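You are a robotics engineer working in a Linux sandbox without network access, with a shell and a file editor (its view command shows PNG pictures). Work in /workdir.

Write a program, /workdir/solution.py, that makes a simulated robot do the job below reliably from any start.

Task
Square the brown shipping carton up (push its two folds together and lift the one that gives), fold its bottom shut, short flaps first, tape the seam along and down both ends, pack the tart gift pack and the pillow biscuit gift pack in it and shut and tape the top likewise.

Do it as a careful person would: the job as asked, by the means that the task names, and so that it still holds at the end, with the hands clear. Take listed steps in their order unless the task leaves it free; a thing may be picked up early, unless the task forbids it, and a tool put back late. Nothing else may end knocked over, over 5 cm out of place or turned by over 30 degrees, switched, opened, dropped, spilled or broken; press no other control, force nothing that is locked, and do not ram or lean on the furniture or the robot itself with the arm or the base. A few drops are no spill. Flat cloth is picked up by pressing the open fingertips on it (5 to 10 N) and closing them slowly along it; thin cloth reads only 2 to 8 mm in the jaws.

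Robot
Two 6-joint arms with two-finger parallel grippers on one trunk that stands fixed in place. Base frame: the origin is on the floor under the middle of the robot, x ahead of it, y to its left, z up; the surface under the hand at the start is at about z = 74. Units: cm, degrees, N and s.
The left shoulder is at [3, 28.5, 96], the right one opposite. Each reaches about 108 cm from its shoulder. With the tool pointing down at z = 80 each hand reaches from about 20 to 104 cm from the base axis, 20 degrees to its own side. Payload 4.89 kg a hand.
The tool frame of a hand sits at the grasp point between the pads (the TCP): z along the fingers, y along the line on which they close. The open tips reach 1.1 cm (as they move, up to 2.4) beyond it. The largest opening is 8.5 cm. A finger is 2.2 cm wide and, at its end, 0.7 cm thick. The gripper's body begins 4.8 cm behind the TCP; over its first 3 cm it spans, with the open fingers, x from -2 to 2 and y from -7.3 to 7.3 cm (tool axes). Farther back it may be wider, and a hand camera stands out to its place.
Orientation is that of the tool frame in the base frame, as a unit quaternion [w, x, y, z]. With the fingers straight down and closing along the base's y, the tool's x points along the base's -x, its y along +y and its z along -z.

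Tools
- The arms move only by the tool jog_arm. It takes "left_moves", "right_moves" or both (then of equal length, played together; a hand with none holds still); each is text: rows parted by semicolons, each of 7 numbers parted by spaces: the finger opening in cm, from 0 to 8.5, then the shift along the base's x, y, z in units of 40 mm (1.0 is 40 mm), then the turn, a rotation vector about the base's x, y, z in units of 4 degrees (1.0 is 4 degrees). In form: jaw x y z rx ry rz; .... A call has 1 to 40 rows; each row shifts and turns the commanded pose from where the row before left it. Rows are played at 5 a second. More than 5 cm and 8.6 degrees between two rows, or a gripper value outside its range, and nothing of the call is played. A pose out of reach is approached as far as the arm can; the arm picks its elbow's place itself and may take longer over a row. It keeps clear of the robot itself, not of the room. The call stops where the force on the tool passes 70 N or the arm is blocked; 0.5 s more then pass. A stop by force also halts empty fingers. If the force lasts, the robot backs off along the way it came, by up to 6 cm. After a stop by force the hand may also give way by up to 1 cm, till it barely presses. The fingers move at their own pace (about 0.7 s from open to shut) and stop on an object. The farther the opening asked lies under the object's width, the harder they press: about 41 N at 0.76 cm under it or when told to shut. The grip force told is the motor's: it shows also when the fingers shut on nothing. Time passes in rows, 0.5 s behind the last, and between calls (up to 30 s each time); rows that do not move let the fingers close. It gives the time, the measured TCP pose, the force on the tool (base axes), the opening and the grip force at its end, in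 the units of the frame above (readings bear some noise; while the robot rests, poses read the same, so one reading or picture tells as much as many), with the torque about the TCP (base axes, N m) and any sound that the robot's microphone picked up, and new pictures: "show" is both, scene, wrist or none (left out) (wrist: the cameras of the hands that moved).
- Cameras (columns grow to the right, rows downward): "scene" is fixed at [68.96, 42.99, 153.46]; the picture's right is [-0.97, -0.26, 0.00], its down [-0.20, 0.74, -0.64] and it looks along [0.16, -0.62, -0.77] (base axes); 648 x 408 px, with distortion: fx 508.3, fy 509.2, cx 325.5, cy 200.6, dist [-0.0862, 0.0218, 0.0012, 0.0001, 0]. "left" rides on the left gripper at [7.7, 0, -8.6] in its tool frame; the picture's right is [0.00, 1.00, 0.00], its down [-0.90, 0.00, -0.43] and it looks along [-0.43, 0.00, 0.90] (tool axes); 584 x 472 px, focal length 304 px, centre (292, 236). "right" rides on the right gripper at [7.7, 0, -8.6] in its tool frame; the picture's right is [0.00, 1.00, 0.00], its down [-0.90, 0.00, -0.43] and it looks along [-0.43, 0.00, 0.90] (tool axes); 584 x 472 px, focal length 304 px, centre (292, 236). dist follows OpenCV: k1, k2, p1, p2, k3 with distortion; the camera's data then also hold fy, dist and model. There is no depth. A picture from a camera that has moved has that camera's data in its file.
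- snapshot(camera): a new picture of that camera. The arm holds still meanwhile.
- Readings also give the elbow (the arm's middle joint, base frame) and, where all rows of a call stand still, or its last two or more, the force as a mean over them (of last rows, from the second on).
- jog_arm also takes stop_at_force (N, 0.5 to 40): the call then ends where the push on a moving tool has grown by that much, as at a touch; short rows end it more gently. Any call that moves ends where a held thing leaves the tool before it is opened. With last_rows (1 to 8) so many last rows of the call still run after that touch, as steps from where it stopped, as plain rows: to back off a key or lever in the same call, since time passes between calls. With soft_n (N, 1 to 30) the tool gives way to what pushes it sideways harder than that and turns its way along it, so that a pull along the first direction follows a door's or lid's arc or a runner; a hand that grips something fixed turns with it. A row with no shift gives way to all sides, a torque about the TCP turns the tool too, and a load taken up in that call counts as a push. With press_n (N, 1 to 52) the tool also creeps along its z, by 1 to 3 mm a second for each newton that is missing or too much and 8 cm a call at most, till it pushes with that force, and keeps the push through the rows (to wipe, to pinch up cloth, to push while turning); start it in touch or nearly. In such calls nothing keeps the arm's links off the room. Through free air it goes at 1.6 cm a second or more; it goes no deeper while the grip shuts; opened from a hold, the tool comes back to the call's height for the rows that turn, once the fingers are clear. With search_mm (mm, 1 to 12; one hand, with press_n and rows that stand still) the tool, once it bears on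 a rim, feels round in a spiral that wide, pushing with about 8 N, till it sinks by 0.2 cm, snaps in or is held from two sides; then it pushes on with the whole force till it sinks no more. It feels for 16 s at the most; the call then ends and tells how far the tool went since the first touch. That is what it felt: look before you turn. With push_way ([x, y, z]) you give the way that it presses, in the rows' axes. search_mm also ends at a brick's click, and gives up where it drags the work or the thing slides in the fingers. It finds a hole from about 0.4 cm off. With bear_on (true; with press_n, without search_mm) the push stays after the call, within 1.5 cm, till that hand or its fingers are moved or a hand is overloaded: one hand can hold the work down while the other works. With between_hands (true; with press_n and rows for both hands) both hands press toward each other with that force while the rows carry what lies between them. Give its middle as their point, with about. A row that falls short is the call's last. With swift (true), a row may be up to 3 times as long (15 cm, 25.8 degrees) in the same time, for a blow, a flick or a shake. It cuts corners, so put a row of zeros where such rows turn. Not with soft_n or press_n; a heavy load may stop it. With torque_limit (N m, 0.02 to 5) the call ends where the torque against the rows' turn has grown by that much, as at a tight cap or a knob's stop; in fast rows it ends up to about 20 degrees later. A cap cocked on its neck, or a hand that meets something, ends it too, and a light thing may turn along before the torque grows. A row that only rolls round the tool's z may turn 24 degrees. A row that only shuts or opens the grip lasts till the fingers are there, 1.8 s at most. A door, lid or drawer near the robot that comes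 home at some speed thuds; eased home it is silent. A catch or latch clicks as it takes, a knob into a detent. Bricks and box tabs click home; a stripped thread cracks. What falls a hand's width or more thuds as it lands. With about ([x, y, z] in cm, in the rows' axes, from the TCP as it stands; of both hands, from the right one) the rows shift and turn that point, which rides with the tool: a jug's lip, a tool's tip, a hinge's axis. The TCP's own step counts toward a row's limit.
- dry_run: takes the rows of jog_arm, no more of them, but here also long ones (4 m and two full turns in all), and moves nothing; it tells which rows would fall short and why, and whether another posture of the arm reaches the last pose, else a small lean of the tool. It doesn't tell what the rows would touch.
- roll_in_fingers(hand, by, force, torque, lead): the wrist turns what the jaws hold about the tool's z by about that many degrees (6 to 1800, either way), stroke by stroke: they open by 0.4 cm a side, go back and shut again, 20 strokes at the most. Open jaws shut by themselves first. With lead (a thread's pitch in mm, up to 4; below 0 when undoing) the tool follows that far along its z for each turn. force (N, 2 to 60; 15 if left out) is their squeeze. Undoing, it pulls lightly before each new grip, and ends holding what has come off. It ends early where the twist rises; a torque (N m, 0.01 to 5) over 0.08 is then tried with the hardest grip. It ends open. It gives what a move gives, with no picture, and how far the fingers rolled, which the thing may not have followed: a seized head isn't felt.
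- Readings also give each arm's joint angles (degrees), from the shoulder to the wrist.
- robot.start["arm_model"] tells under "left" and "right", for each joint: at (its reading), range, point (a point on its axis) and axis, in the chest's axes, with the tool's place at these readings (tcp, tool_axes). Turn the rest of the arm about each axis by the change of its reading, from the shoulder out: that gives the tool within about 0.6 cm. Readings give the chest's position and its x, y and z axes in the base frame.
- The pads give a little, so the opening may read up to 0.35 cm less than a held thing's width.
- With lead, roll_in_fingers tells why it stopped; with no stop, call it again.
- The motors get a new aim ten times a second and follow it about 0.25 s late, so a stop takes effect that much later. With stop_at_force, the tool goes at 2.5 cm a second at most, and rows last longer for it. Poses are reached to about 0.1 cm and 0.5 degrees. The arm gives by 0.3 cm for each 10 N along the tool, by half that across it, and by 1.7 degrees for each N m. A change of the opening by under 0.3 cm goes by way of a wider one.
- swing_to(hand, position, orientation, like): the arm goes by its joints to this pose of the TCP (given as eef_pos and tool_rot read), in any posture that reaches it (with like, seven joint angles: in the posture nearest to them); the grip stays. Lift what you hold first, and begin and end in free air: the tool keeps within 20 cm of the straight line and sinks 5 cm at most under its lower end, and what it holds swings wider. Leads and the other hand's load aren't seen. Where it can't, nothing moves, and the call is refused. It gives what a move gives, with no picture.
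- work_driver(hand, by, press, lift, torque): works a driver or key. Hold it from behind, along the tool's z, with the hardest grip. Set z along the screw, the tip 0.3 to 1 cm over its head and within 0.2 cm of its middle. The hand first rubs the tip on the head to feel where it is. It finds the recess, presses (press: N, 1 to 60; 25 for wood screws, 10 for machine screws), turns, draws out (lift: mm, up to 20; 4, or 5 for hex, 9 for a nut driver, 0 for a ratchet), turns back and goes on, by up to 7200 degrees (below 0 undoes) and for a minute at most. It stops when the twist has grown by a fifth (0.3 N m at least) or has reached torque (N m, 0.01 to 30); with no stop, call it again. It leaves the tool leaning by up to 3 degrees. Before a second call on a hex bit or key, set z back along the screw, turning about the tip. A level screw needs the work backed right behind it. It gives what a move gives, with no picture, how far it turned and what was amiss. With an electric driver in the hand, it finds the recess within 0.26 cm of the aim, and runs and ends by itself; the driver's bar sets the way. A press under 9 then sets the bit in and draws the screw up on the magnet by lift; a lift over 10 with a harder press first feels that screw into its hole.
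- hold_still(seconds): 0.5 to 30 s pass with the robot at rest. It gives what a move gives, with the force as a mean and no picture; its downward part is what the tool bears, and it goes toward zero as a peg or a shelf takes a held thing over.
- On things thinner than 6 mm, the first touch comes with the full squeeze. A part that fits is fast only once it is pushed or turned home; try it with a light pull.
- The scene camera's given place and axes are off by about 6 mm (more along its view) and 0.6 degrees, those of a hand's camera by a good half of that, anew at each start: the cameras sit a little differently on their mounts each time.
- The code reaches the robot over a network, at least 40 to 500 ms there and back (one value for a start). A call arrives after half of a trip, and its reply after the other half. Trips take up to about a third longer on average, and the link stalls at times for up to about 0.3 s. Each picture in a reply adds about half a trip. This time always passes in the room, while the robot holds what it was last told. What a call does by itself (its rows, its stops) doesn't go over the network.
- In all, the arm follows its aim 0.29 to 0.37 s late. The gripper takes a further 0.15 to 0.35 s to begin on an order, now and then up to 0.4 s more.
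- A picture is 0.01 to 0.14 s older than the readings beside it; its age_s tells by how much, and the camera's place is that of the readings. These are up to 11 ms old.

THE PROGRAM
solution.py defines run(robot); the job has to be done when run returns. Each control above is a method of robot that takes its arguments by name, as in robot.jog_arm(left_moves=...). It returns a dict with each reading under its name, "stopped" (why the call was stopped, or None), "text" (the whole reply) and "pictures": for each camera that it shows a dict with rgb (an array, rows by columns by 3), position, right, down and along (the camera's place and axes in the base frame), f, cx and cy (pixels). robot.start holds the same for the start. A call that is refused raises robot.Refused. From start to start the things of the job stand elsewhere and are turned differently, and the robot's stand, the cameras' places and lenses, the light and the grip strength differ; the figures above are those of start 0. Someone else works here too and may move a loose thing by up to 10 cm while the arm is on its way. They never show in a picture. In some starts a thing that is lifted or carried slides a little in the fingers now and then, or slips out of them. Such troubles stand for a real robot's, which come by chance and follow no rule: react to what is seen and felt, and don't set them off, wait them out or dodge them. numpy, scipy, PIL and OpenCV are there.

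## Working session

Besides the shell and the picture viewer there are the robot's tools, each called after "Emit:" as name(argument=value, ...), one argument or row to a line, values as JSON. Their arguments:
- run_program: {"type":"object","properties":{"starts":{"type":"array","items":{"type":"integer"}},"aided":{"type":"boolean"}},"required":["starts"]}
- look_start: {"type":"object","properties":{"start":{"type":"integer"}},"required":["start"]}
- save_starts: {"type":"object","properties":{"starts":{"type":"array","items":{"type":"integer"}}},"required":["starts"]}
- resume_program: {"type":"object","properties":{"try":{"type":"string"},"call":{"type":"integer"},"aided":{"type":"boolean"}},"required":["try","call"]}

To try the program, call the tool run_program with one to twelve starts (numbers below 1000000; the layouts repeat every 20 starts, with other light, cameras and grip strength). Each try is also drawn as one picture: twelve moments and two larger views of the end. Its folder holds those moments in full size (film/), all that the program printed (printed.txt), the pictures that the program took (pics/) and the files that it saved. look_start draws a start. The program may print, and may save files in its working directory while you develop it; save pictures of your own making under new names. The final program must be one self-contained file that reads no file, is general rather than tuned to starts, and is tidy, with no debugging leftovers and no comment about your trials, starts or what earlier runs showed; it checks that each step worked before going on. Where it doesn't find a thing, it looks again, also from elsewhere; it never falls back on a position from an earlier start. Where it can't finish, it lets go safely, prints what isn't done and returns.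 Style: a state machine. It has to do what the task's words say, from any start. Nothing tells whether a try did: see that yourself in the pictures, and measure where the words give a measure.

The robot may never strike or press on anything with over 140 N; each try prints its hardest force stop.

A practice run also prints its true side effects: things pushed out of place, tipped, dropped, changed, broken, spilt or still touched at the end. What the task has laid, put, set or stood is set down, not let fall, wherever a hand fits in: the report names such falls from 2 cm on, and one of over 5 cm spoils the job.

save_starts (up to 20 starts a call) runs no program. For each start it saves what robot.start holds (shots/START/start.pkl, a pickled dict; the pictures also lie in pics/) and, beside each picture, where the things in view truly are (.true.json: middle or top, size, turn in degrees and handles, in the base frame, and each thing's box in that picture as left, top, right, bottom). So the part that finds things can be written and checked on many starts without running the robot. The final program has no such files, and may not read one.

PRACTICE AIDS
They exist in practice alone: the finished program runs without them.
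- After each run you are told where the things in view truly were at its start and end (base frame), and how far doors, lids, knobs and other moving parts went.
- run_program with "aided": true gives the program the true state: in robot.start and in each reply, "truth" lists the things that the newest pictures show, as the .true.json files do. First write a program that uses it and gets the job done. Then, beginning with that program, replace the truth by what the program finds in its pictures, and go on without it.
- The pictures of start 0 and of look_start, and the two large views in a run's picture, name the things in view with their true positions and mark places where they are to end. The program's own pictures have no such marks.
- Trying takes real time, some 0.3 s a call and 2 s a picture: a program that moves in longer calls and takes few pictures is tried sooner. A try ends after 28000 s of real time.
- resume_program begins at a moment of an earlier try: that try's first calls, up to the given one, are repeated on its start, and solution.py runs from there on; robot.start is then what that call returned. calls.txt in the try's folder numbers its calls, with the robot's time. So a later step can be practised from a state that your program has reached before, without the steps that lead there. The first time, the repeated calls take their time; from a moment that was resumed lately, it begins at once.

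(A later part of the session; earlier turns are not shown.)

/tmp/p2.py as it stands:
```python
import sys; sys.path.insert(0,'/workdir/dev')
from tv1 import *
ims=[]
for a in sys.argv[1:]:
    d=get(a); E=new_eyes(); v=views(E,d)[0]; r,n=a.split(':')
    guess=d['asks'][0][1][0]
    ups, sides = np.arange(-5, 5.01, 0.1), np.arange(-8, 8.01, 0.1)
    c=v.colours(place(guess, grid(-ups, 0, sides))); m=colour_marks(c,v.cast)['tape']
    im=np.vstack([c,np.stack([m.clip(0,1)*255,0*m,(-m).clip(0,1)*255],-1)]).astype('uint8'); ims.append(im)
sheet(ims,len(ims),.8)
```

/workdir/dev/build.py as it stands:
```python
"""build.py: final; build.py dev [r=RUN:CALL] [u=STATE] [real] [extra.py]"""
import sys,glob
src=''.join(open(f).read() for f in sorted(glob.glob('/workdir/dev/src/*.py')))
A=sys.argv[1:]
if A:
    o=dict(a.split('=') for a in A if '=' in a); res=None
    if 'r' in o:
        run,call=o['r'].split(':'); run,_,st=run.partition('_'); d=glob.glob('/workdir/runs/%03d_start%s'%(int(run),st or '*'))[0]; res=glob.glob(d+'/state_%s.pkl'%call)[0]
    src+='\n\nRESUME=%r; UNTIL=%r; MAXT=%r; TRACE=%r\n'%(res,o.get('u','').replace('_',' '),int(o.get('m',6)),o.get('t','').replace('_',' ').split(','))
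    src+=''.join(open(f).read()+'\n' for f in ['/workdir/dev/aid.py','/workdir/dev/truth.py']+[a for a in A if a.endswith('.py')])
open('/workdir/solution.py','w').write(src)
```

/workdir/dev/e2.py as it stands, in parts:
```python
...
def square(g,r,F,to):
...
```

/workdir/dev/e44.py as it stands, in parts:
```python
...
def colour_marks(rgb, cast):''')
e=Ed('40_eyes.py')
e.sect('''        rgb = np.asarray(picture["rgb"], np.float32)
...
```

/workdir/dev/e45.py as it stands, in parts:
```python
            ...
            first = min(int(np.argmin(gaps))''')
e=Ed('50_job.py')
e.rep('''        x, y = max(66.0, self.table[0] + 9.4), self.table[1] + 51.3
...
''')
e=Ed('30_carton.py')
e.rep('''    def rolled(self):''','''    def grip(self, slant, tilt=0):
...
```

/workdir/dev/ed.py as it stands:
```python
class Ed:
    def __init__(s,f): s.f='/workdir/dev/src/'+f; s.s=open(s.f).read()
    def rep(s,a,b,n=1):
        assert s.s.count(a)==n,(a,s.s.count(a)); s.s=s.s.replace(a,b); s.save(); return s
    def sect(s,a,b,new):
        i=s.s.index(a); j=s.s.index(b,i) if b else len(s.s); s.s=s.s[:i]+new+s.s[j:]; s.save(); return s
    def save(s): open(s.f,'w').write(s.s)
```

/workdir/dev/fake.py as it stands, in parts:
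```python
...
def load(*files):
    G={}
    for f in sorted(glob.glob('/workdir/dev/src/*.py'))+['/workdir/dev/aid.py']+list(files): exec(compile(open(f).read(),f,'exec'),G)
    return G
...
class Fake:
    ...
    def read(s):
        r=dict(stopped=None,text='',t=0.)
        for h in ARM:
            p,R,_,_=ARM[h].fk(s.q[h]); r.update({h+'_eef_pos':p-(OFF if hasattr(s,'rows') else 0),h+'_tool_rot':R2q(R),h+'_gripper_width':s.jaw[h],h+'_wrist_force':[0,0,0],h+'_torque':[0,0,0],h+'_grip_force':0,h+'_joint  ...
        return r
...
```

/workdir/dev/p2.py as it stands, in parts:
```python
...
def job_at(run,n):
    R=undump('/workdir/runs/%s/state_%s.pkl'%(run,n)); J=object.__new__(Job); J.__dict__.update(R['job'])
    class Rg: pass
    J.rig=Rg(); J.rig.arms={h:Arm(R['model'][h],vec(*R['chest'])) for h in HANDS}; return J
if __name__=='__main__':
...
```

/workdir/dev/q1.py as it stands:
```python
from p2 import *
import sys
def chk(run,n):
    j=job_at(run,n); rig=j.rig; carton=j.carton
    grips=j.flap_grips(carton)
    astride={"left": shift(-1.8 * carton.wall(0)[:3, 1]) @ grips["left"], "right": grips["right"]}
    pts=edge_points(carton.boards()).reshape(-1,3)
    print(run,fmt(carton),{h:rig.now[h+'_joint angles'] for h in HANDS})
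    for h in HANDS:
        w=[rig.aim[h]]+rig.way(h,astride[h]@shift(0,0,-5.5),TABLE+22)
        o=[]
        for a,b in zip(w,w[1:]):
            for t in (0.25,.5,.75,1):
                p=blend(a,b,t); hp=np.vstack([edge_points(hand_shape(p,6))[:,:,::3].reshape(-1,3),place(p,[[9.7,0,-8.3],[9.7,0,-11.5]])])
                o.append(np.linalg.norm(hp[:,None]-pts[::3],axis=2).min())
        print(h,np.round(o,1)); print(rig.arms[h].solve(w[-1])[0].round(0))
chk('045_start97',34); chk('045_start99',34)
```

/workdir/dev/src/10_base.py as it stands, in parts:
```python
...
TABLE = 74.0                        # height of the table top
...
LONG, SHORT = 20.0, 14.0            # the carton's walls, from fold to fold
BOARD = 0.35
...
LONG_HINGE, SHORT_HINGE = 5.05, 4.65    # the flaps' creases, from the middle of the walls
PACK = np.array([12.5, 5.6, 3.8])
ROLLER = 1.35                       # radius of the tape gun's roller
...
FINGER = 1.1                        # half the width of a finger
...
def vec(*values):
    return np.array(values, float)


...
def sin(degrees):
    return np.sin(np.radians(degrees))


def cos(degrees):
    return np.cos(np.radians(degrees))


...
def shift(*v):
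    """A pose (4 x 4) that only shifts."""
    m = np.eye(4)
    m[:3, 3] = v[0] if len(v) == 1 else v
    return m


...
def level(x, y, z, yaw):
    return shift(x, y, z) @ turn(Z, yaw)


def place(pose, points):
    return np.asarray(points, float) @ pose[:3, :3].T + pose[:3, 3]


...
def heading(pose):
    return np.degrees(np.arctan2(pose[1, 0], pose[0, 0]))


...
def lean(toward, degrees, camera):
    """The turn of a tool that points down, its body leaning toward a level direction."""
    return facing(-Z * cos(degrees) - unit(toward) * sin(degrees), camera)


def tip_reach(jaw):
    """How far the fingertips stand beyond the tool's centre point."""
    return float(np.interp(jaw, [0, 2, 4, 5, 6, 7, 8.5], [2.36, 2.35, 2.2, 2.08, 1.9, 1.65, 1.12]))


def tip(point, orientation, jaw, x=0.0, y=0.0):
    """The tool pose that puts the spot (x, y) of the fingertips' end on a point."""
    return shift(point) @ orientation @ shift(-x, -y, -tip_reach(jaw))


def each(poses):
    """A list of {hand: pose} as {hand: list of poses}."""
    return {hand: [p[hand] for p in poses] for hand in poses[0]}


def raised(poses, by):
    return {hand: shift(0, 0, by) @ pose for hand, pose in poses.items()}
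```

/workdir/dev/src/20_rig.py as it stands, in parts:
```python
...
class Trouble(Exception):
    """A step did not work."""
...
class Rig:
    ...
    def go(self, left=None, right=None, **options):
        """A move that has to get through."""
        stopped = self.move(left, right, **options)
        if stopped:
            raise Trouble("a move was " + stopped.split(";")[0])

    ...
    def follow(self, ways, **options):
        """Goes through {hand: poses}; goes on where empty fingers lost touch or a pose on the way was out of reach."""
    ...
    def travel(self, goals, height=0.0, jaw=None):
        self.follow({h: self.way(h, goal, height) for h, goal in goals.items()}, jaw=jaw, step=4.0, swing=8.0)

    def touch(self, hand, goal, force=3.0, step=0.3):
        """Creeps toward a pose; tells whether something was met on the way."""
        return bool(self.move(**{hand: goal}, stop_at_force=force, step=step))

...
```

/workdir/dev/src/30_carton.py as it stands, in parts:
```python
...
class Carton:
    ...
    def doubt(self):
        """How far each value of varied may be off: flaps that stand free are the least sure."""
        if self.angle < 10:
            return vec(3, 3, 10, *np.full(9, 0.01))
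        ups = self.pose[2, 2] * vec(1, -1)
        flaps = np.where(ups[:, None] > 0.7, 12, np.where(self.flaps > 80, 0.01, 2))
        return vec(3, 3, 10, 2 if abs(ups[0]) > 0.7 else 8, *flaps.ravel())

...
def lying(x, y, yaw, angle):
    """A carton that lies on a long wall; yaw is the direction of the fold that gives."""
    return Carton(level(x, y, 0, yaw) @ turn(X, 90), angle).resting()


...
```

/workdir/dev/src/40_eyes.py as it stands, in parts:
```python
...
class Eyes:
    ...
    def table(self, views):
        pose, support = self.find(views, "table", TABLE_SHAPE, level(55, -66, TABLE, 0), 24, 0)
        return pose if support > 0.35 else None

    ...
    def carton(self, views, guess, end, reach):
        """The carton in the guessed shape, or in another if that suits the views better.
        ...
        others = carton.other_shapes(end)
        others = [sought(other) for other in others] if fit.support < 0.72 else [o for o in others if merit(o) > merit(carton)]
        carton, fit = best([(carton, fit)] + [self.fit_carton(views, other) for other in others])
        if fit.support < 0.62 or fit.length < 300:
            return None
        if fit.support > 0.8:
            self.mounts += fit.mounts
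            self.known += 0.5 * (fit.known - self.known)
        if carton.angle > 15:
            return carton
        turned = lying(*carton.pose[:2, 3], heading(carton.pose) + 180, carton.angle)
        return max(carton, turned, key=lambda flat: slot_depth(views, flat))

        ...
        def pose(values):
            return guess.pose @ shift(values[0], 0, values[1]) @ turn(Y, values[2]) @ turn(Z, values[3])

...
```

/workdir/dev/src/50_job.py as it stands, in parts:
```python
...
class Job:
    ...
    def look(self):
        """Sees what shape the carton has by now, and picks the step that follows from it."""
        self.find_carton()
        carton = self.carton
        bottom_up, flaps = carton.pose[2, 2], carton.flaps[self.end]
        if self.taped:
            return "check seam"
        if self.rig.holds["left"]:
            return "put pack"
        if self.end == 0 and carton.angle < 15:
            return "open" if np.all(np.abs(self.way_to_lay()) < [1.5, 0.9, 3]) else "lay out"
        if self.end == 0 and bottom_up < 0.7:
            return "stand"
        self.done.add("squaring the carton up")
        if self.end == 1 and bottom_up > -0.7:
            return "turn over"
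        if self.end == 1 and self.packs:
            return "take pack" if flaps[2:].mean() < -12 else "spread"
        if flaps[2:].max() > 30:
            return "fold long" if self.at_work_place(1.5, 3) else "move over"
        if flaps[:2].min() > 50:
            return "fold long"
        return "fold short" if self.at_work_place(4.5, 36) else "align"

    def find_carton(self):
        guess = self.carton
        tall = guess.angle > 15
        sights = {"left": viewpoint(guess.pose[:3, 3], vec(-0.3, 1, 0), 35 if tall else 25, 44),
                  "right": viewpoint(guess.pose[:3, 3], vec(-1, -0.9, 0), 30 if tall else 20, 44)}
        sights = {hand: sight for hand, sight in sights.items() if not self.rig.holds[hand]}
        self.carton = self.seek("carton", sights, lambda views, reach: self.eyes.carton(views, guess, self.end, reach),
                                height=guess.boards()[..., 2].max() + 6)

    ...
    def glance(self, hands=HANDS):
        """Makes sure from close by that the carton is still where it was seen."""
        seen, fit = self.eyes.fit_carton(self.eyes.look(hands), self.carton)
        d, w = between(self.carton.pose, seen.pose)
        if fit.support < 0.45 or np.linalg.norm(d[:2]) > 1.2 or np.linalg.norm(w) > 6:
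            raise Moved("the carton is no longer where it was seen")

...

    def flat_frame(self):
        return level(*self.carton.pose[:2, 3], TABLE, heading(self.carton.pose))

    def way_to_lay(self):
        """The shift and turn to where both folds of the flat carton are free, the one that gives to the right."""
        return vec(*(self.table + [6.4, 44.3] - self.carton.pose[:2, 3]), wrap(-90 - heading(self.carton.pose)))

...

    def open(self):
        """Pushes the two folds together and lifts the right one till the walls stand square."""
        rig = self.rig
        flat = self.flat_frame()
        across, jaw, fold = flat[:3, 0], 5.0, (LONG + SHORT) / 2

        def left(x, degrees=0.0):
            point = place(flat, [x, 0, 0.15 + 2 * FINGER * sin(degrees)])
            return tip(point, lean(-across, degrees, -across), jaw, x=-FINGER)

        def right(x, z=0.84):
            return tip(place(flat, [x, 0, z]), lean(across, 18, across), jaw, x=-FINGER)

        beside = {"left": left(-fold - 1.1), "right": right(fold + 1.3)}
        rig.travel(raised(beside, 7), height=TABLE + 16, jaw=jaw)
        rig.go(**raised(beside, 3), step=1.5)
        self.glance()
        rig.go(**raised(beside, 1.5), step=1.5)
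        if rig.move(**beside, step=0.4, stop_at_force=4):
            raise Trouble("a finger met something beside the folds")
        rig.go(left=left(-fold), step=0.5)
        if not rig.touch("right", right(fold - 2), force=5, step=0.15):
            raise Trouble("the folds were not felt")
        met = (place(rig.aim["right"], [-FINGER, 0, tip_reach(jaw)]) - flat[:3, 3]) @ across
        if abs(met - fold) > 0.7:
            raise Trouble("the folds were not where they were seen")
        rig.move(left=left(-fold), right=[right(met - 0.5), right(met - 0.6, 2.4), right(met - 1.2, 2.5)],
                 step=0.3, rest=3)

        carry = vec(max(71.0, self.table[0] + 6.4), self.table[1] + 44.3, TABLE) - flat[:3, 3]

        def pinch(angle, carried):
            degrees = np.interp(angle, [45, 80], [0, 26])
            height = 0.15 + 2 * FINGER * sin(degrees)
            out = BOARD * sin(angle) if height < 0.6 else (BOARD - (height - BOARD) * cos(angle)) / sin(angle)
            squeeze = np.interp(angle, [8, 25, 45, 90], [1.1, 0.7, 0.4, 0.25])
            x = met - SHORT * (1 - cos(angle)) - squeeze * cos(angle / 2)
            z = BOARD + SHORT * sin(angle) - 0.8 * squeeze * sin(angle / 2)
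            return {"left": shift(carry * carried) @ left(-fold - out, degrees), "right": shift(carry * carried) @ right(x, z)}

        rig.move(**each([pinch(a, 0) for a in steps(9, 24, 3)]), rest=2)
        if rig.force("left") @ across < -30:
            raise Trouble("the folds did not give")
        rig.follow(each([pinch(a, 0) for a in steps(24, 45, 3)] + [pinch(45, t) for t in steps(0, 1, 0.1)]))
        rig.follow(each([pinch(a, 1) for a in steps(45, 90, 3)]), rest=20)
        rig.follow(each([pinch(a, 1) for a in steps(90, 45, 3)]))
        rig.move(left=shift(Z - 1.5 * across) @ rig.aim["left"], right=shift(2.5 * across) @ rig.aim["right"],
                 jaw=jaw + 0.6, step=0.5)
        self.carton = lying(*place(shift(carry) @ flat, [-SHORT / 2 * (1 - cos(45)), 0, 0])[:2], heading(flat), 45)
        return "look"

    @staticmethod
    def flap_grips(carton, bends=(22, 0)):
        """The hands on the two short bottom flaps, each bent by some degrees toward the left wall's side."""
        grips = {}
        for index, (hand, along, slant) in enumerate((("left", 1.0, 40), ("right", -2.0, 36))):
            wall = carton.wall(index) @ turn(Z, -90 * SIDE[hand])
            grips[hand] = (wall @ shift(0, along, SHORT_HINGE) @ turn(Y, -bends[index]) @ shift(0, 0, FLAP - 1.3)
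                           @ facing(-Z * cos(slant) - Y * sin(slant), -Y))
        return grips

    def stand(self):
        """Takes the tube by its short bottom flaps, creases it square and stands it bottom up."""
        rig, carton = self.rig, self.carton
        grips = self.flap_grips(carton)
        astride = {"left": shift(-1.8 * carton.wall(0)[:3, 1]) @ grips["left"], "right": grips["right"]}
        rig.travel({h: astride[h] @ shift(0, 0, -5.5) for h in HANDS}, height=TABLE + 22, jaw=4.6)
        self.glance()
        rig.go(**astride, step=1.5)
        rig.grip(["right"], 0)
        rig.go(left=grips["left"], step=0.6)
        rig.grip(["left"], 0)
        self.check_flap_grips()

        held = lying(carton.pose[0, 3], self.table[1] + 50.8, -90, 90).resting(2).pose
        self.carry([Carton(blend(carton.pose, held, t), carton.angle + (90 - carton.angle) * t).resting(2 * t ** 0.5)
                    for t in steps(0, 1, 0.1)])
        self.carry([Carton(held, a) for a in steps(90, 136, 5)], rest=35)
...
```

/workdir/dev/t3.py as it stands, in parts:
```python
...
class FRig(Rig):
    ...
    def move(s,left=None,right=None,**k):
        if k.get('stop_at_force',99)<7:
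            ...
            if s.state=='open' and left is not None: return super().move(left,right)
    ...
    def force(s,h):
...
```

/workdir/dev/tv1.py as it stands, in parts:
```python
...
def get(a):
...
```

View /workdir/v/m.png

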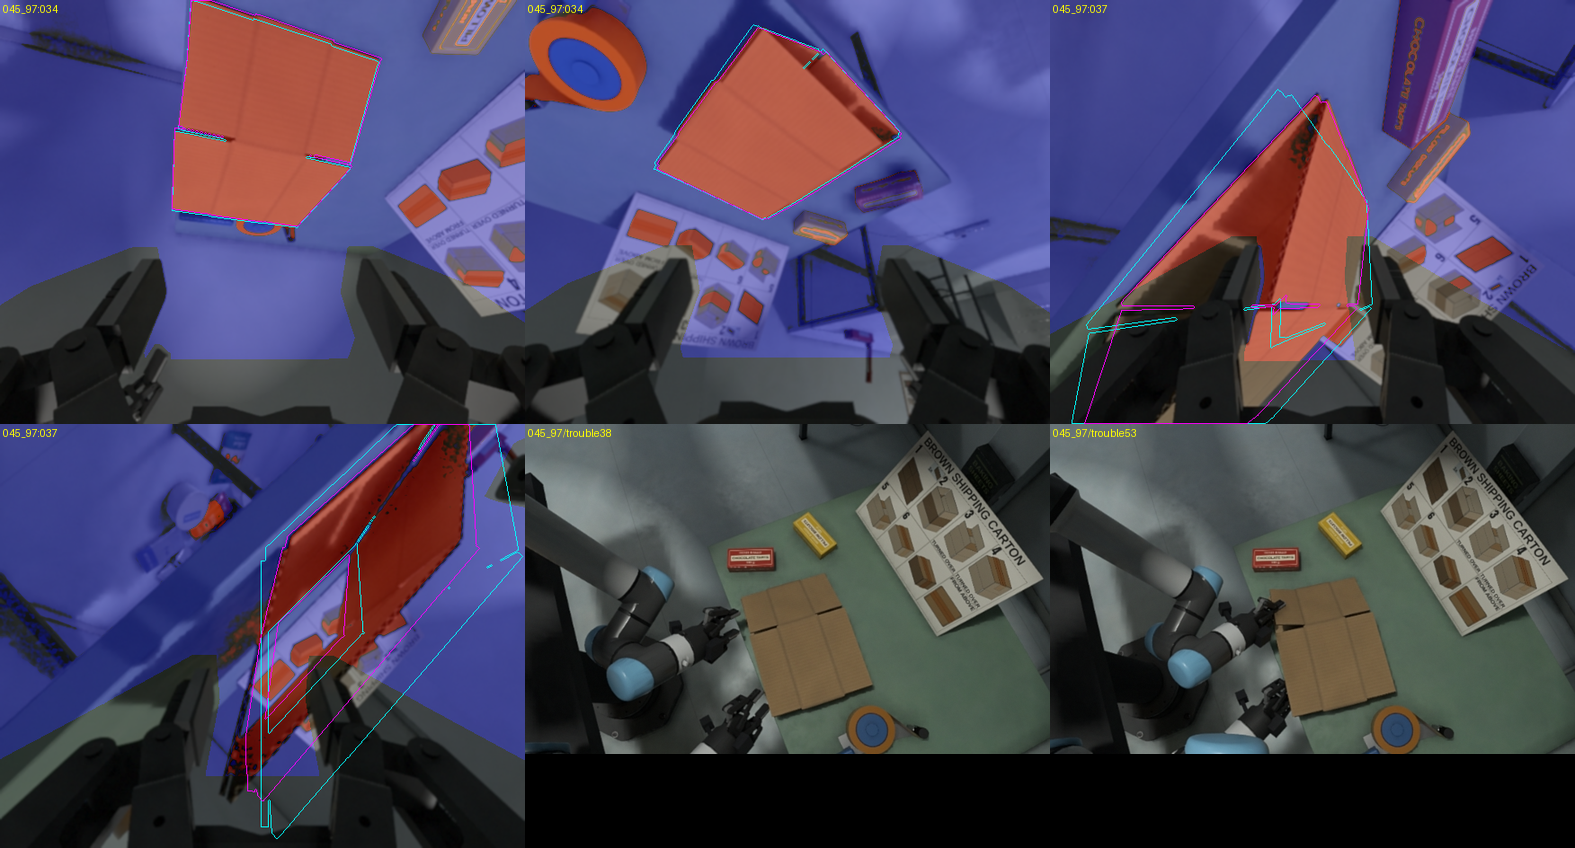

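```bash
cd /workdir/dev && export OMP_NUM_THREADS=1; python3 - <<'E'
s=open('p2.py').read()
s=s.replace('''    class Rg: pass
    J.rig=Rg(); J.rig.arms''','''    J.rig=object.__new__(Rig); J.rig.__dict__.update(R['rig']); J.rig.now=R['now']; J.rig.arms''')
open('p2.py','w').write(s)
E
python3 q1.py; python3 - <<'E'
import pickle
for n in (34,37):
    d=pickle.load(open('/workdir/runs/045_start97/see_%03d.pkl'%n,'rb'))
    print([(t['name'][22:],t['centre'],t.get('now')) for t in d['pictures'][0]['truth'] if 'carton' in t['name']])
E
```

```text
045_start97 K[ 71.  -21.9  79.3] y-91 z0.00 a44 [[0, 0, 0, 0], [0, 0, 0, 0]] {'left': [17.1, 21.0, 0.0, 87.9, 130.1, 61.6, -50.9], 'right': [-19.9, -9.5, 0.0, 116.4, 121.8, 63.9, -58.5]}
left [23.8 23.8 23.8 23.8 22.7 21.6 20.6 19.5 18.4 17.4 16.3 15.3 14.3 13.2 12.3 11.3 10.4  9.5  8.7  7.9  5.1  2.3  1.1  1.8]
[ 50.  49.   0.  86. 157. 135.  -1.]
right [21.5 21.5 21.5 21.5 20.7 19.8 18.9 18.  17.1 16.2 15.3 14.4 13.5 12.5 11.6 10.8  9.9  9.1  8.2  7.4  3.7  0.7  0.8  1.5]
[-28.  59.   0. 144. 255.  42.  22.]
045_start99 K[ 71.1 -17.2  79.3] y-90 z0.00 a44 [[0, 0, 0, 0], [0, 0, 0, 0]] {'left': [13.0, 18.2, 0.0, 91.4, 128.4, 60.1, -55.3], 'right': [-13.2, -8.9, 0.0, 116.4, 125.7, 65.7, -51.2]}
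left [23.8 23.8 23.8 23.8 22.7 21.7 20.6 19.5 18.5 17.4 16.3 15.3 14.3 13.2 12.3 11.3 10.4  9.5  8.6  7.8  5.1  2.3  1.1  1.8]
[ 48.  46.   0.  93. 163. 134.  -3.]
right [21.5 21.5 21.5 21.5 20.6 19.8 18.9 18.  17.1 16.2 15.3 14.4 13.5 12.5 11.6 10.8  9.9  9.1  8.2  7.4  3.7  0.7  0.8  1.5]
[-19.  58.   0. 142. 257.  48.  28.]Traceback (most recent call last):
  File "<stdin>", line 4, in <module>
KeyError: 'centre'
```

```bash
cd /workdir/dev && export OMP_NUM_THREADS=1; grep -h -A1 -E "^== look @3[0-9] " ../runs/04[2-5]*/log.txt | grep -o " a[0-9]* \[\[0, 0, 0, 0\], \[0" | sort | uniq -c; python3 - <<'E'
from ed import Ed
e=Ed('50_job.py')
e.sect('''    def flat_frame(self):''','''    def way_to_lay''','')
e.sect('''    def open(self):''','''    @staticmethod
    def flap_grips''','''    def open(self):
        """Pushes the two folds together and lifts the right one till the walls stand square."""
        rig, first = self.rig, self.carton.angle
        drawn_in = SHORT * (1 - cos(first))
        flat = level(*self.carton.pose[:2, 3], TABLE, heading(self.carton.pose)) @ shift(drawn_in / 2, 0, 0)
        across, jaw, fold = flat[:3, 0], 5.0, (LONG + SHORT) / 2
        carry = vec(max(72.2, self.table[0] + 6.4), self.table[1] + 44.3, TABLE) - flat[:3, 3]

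        def left(x, degrees=0.0):
            point = place(flat, [x, 0, 0.15 + 2 * FINGER * sin(degrees)])
            return tip(point, lean(-across, degrees, -across), jaw, x=-FINGER)

        def right(x, z=BOARD + SHORT * sin(first)):
            return tip(place(flat, [x, 0, z]), lean(across, 18, across), jaw, x=-FINGER)

        def pinch(angle, carried=0.0):
            degrees = np.interp(angle, [45, 80], [0, 26])
            height = 0.15 + 2 * FINGER * sin(degrees)
            out = BOARD * sin(angle) if height < 0.6 else (BOARD - (height - BOARD) * cos(angle)) / sin(angle)
            squeeze = np.interp(angle, [8, 25, 45, 90], [1.1, 0.7, 0.4, 0.25])
            x = met - SHORT * (1 - cos(angle)) - squeeze * cos(angle / 2)
            z = BOARD + SHORT * sin(angle) - 0.8 * squeeze * sin(angle / 2)
            along = shift(carry * carried)
            return {"left": along @ left(-fold - out, degrees), "right": along @ right(x, z)}

        beside = {"left": left(-fold - 1.1), "right": right(fold - drawn_in + 1.3)}
        rig.travel(raised(beside, 7), height=TABLE + 16, jaw=jaw)
        rig.go(**raised(beside, 3), step=1.5)
        self.glance()
        rig.go(**raised(beside, 1.5), step=1.5)
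        if rig.move(**beside, step=0.4, stop_at_force=4):
            raise Trouble("a finger met something beside the folds")
        rig.go(left=left(-fold), step=0.5)
        met = fold
        if first < FLAT:
            if not rig.touch("right", right(fold - 2), force=5, step=0.15):
                raise Trouble("the folds were not felt")
            met = (place(rig.aim["right"], [-FINGER, 0, tip_reach(jaw)]) - flat[:3, 3]) @ across
            if abs(met - fold) > 0.7:
                raise Trouble("the folds were not where they were seen")
            rig.move(left=left(-fold), right=[right(met - 0.5), right(met - 0.6, 2.4), right(met - 1.2, 2.5)],
                     step=0.3, rest=3)
            rig.move(**each([pinch(a) for a in steps(9, 24, 3)]), rest=2)
            if rig.force("left") @ across < -30:
                raise Trouble("the folds did not give")
            first = 24
        rig.follow(each([pinch(a) for a in steps(first, 45, 3)] + [pinch(45, t) for t in steps(0, 1, 0.1)]))
        rig.follow(each([pinch(a, 1) for a in steps(45, 90, 3)]), rest=20)
        rig.follow(each([pinch(a, 1) for a in steps(90, 45, 3)]))
        rig.move(left=shift(Z - 1.5 * across) @ rig.aim["left"], right=shift(2.5 * across) @ rig.aim["right"],
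                 jaw=jaw + 0.6, step=0.5)
        self.carton = lying(*place(shift(carry) @ flat, [-SHORT / 2 * (1 - cos(45)), 0, 0])[:2], heading(flat), 45)
        return "look"

''')
e.rep('''        if self.end == 0 and carton.angle < 15:''','''        if self.end == 0 and carton.angle < FLAT:''')
e.rep('''            return "stand"
''','''            return "stand" if carton.angle > 39 else "open"
''')
e.rep("tall = guess.angle > 15","tall = guess.angle > FLAT")
e.rep("astride[h] @ shift(0, 0, -5.5)","astride[h] @ shift(0, 0, -6.8)")
e.rep('''        rig.go(**astride, step=1.5)
''','''        rig.go(**astride, step=0.5, stop_at_force=15)
''')
Ed('40_eyes.py').rep("if carton.angle > 15:","if carton.angle > FLAT:")
Ed('30_carton.py').rep("if self.angle < 10:","if self.angle < FLAT:")
Ed('10_base.py').rep('''PACK = np''','''FLAT = 15                           # with its walls at fewer degrees than this the carton counts as flat
PACK = np''')
E
cat > x8.py <<'E'
_steps=steps; _once=[1,1]
def steps(a,b,c):
    if (a,b,c)==(45,90,3) and _once[0]: _once[0]=0; return _steps(45,63,3)
    if (a,b,c)==(90,45,3) and _once[1]: _once[1]=0; return _steps(63,45,3)
    return _steps(a,b,c)
E
cd .. && python3 dev/build.py dev u=fold_long m=3 dev/x8.py; cd dev; timeout 200 python3 t3.py 5 11 2>&1 | tail
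```

```text
      2  a2 [[0, 0, 0, 0], [0
      1  a43 [[0, 0, 0, 0], [0
     19  a44 [[0, 0, 0, 0], [0
     11  a45 [[0, 0, 0, 0], [0
layout 5
layout 11
   stand0: Rtable 0.7
```

Emit:
run_program(
  starts=[97,111],
  aided=true,
)

```text
start 97: the program ran to its end; ended at 208 s after 81 calls; force stops 0; side effects: none; picture: runs/046_start97/film.png
truly, at the start (base frame, cm): brown shipping carton middle [74.7, -17.0, 74.2], turned -77.0 degrees; tart gift pack middle [67.9, 3.3, 75.9], turned -22.0 degrees; brown shipping carton inside top [70.3, -18.0, 81.3], turned -77.0 degrees; pillow biscuit gift pack middle [86.9, 3.2, 75.9], turned 105.0 degrees; brown shipping carton back bottom flap middle [69.5, -32.6, 75.1], turned to 0.0 degrees (shut 90.0, open 0.0); brown shipping carton front bottom flap middle [66.3, -19.0, 74.2], turned to 0.0 degrees (shut 90.0, open 0.0); brown shipping carton left bottom flap middle [65.9, -16.0, 74.8], turned to 0.0 degrees (shut 90.0, open 0.0); blue tape gun middle [74.4, -49.5, 76.9], turned 2.0 degrees; brown shipping carton back wall middle [77.9, -30.6, 75.1], turned to 178.0 degrees (shut 90.0, open 0.0); brown shipping carton left wall middle [74.0, -14.1, 74.8], turned to 2.0 degrees (shut 90.0, open 0.0)
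truly, at the end (base frame, cm): brown shipping carton middle [64.1, -24.2, 86.1], turned -24.0 degrees; tart gift pack middle [67.9, 3.3, 75.9], turned -22.0 degrees; brown shipping carton inside top [67.0, -17.6, 90.6], turned -24.0 degrees; pillow biscuit gift pack middle [86.9, 3.2, 75.9], turned 105.0 degrees; brown shipping carton front bottom flap middle [64.0, -24.3, 94.8], turned to -1.4 degrees (shut 90.0, open 0.0); brown shipping carton back bottom flap middle [69.6, -10.8, 94.8], turned to -1.5 degrees (shut 90.0, open 0.0); brown shipping carton left bottom flap middle [60.8, -14.7, 91.0], turned to 86.7 degrees (shut 90.0, open 0.0); brown shipping carton back wall middle [69.5, -10.9, 86.1], turned to 88.3 degrees (shut 90.0, open 0.0); brown shipping carton left wall middle [57.5, -13.4, 86.1], turned to 91.7 degrees (shut 90.0, open 0.0); brown shipping carton right bottom flap middle [72.8, -20.3, 91.1], turned to 86.3 degrees (shut 90.0, open 0.0); brown shipping carton right wall middle [76.1, -21.7, 86.1], turned to 91.7 degrees (shut 90.0, open 0.0); brown shipping carton left top flap middle [57.5, -13.4, 77.9], turned to 0.0 degrees (shut 90.0, open 0.0); brown shipping carton front top flap middle [64.1, -24.2, 77.5], turned to 0.3 degrees (shut 90.0, open 0.0); brown shipping carton back top flap middle [69.5, -10.9, 77.5], turned to 0.4 degrees (shut 90.0, open 0.0)
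truly, parts that move: brown shipping carton back bottom flap turns from 90 (shut) to 0 (open) degrees: 0 at the start, -1.5 to 0 on the way, -1.5 at the end; brown shipping carton front bottom flap turns from 90 (shut) to 0 (open) degrees: 0 at the start, -1.5 to 0.2 on the way, -1.4 at the end; brown shipping carton left bottom flap turns from 90 (shut) to 0 (open) degrees: 0 at the start, -27.9 to 143.2 on the way, 86.7 at the end; brown shipping carton back wall turns from 90 (shut) to 0 (open) degrees: 178 at the start, 45 to 178 on the way, 88.3 at the end; brown shipping carton left wall turns from 90 (shut) to 0 (open) degrees: 2 at the start, 2 to 135 on the way, 91.7 at the end; brown shipping carton left top flap turns from 90 (shut) to 0 (open) degrees: 0 at the start, 0 to 0 on the way, 0 at the end; brown shipping carton front top flap turns from 90 (shut) to 0 (open) degrees: 0 at the start, 0 to 1.5 on the way, 0.3 at the end; brown shipping carton back top flap turns from 90 (shut) to 0 (open) degrees: 0 at the start, 0 to 1 on the way, 0.4 at the end

start 111: the program ran to its end; ended at 248 s after 81 calls; force stops 0; side effects: none; picture: runs/046_start111/film.png
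truly, at the start (base frame, cm): brown shipping carton middle [60.9, -6.2, 74.2], turned -71.0 degrees; tart gift pack middle [59.3, 15.3, 75.9], turned 84.0 degrees; brown shipping carton inside top [56.6, -7.6, 81.3], turned -71.0 degrees; pillow biscuit gift pack middle [83.4, 13.9, 75.9], turned 75.0 degrees; blue tape gun middle [64.3, -39.5, 76.9], turned 2.0 degrees; brown shipping carton back bottom flap middle [57.1, -22.2, 75.1], turned to 0.0 degrees (shut 90.0, open 0.0); brown shipping carton back wall middle [65.3, -19.4, 75.1], turned to 178.0 degrees (shut 90.0, open 0.0); brown shipping carton back top flap middle [73.5, -16.7, 75.1], turned to 0.0 degrees (shut 90.0, open 0.0); brown shipping carton front bottom flap middle [52.7, -8.9, 74.2], turned to 0.0 degrees (shut 90.0, open 0.0); brown shipping carton left bottom flap middle [52.1, -6.0, 74.8], turned to 0.0 degrees (shut 90.0, open 0.0); brown shipping carton left wall middle [59.9, -3.3, 74.8], turned to 2.0 degrees (shut 90.0, open 0.0); brown shipping carton front top flap middle [69.0, -3.4, 74.2], turned to 0.0 degrees (shut 90.0, open 0.0); brown shipping carton left top flap middle [67.7, -0.7, 74.8], turned to 0.0 degrees (shut 90.0, open 0.0)
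truly, at the end (base frame, cm): brown shipping carton middle [63.8, -14.6, 86.1], turned -26.0 degrees; tart gift pack middle [59.3, 15.3, 75.9], turned 84.0 degrees; brown shipping carton inside top [67.0, -8.2, 90.6], turned -26.0 degrees; pillow biscuit gift pack middle [83.4, 13.9, 75.9], turned 75.0 degrees; brown shipping carton front bottom flap middle [63.8, -14.7, 94.8], turned to -0.5 degrees (shut 90.0, open 0.0); brown shipping carton back bottom flap middle [70.0, -1.6, 94.8], turned to -1.0 degrees (shut 90.0, open 0.0); brown shipping carton left bottom flap middle [61.0, -5.1, 91.0], turned to 86.4 degrees (shut 90.0, open 0.0); brown shipping carton left wall middle [57.8, -3.6, 86.1], turned to 91.0 degrees (shut 90.0, open 0.0); brown shipping carton back wall middle [70.0, -1.6, 86.1], turned to 89.0 degrees (shut 90.0, open 0.0); brown shipping carton right bottom flap middle [72.8, -11.1, 91.1], turned to 85.1 degrees (shut 90.0, open 0.0); brown shipping carton right wall middle [76.0, -12.6, 86.1], turned to 91.0 degrees (shut 90.0, open 0.0); brown shipping carton left top flap middle [57.8, -3.6, 77.9], turned to 0.0 degrees (shut 90.0, open 0.0); brown shipping carton back top flap middle [70.0, -1.7, 77.5], turned to 0.5 degrees (shut 90.0, open 0.0); brown shipping carton front top flap middle [63.9, -14.6, 77.5], turned to 0.4 degrees (shut 90.0, open 0.0); brown shipping carton right top flap middle [76.0, -12.6, 77.9], turned to -0.0 degrees (shut 90.0, open 0.0)
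truly, parts that move: brown shipping carton back bottom flap turns from 90 (shut) to 0 (open) degrees: 0 at the start, -1 to 0.6 on the way, -1 at the end; brown shipping carton back wall turns from 90 (shut) to 0 (open) degrees: 178 at the start, 45 to 178 on the way, 89 at the end; brown shipping carton back top flap turns from 90 (shut) to 0 (open) degrees: 0 at the start, 0 to 0.5 on the way, 0.5 at the end; brown shipping carton front bottom flap turns from 90 (shut) to 0 (open) degrees: 0 at the start, -0.5 to 0.3 on the way, -0.5 at the end; brown shipping carton left bottom flap turns from 90 (shut) to 0 (open) degrees: 0 at the start, -23.3 to 142.7 on the way, 86.4 at the end; brown shipping carton left wall turns from 90 (shut) to 0 (open) degrees: 2 at the start, 2 to 135 on the way, 91 at the end; brown shipping carton front top flap turns from 90 (shut) to 0 (open) degrees: 0 at the start, 0 to 1.6 on the way, 0.4 at the end; brown shipping carton left top flap turns from 90 (shut) to 0 (open) degrees: 0 at the start, 0 to 0 on the way, 0 at the end
```

```bash
cd /workdir && python3 dev/build.py && python3 -m py_compile solution.py && wc solution.py && awk 'length>120{print FILENAME": "FNR": "length}' solution.py; wc -l dev/src/*
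```

```text
 1720 10403 83930 solution.py
solution.py: 320: 127
solution.py: 375: 123
solution.py: 406: 132
solution.py: 442: 123
solution.py: 503: 123
solution.py: 547: 122
solution.py: 626: 122
solution.py: 665: 122
solution.py: 768: 122
solution.py: 774: 127
solution.py: 825: 124
solution.py: 942: 128
solution.py: 1061: 122
solution.py: 1391: 129
solution.py: 1500: 127
solution.py: 1502: 122
solution.py: 1532: 124
solution.py: 1574: 126
solution.py: 1576: 122
solution.py: 1618: 124
solution.py: 1621: 125
  135 dev/src/10_base.py
  205 dev/src/20_rig.py
  118 dev/src/30_carton.py
  218 dev/src/35_view.py
  155 dev/src/40_eyes.py
   90 dev/src/45_roller.py
  799 dev/src/50_job.py
 1720 total
```

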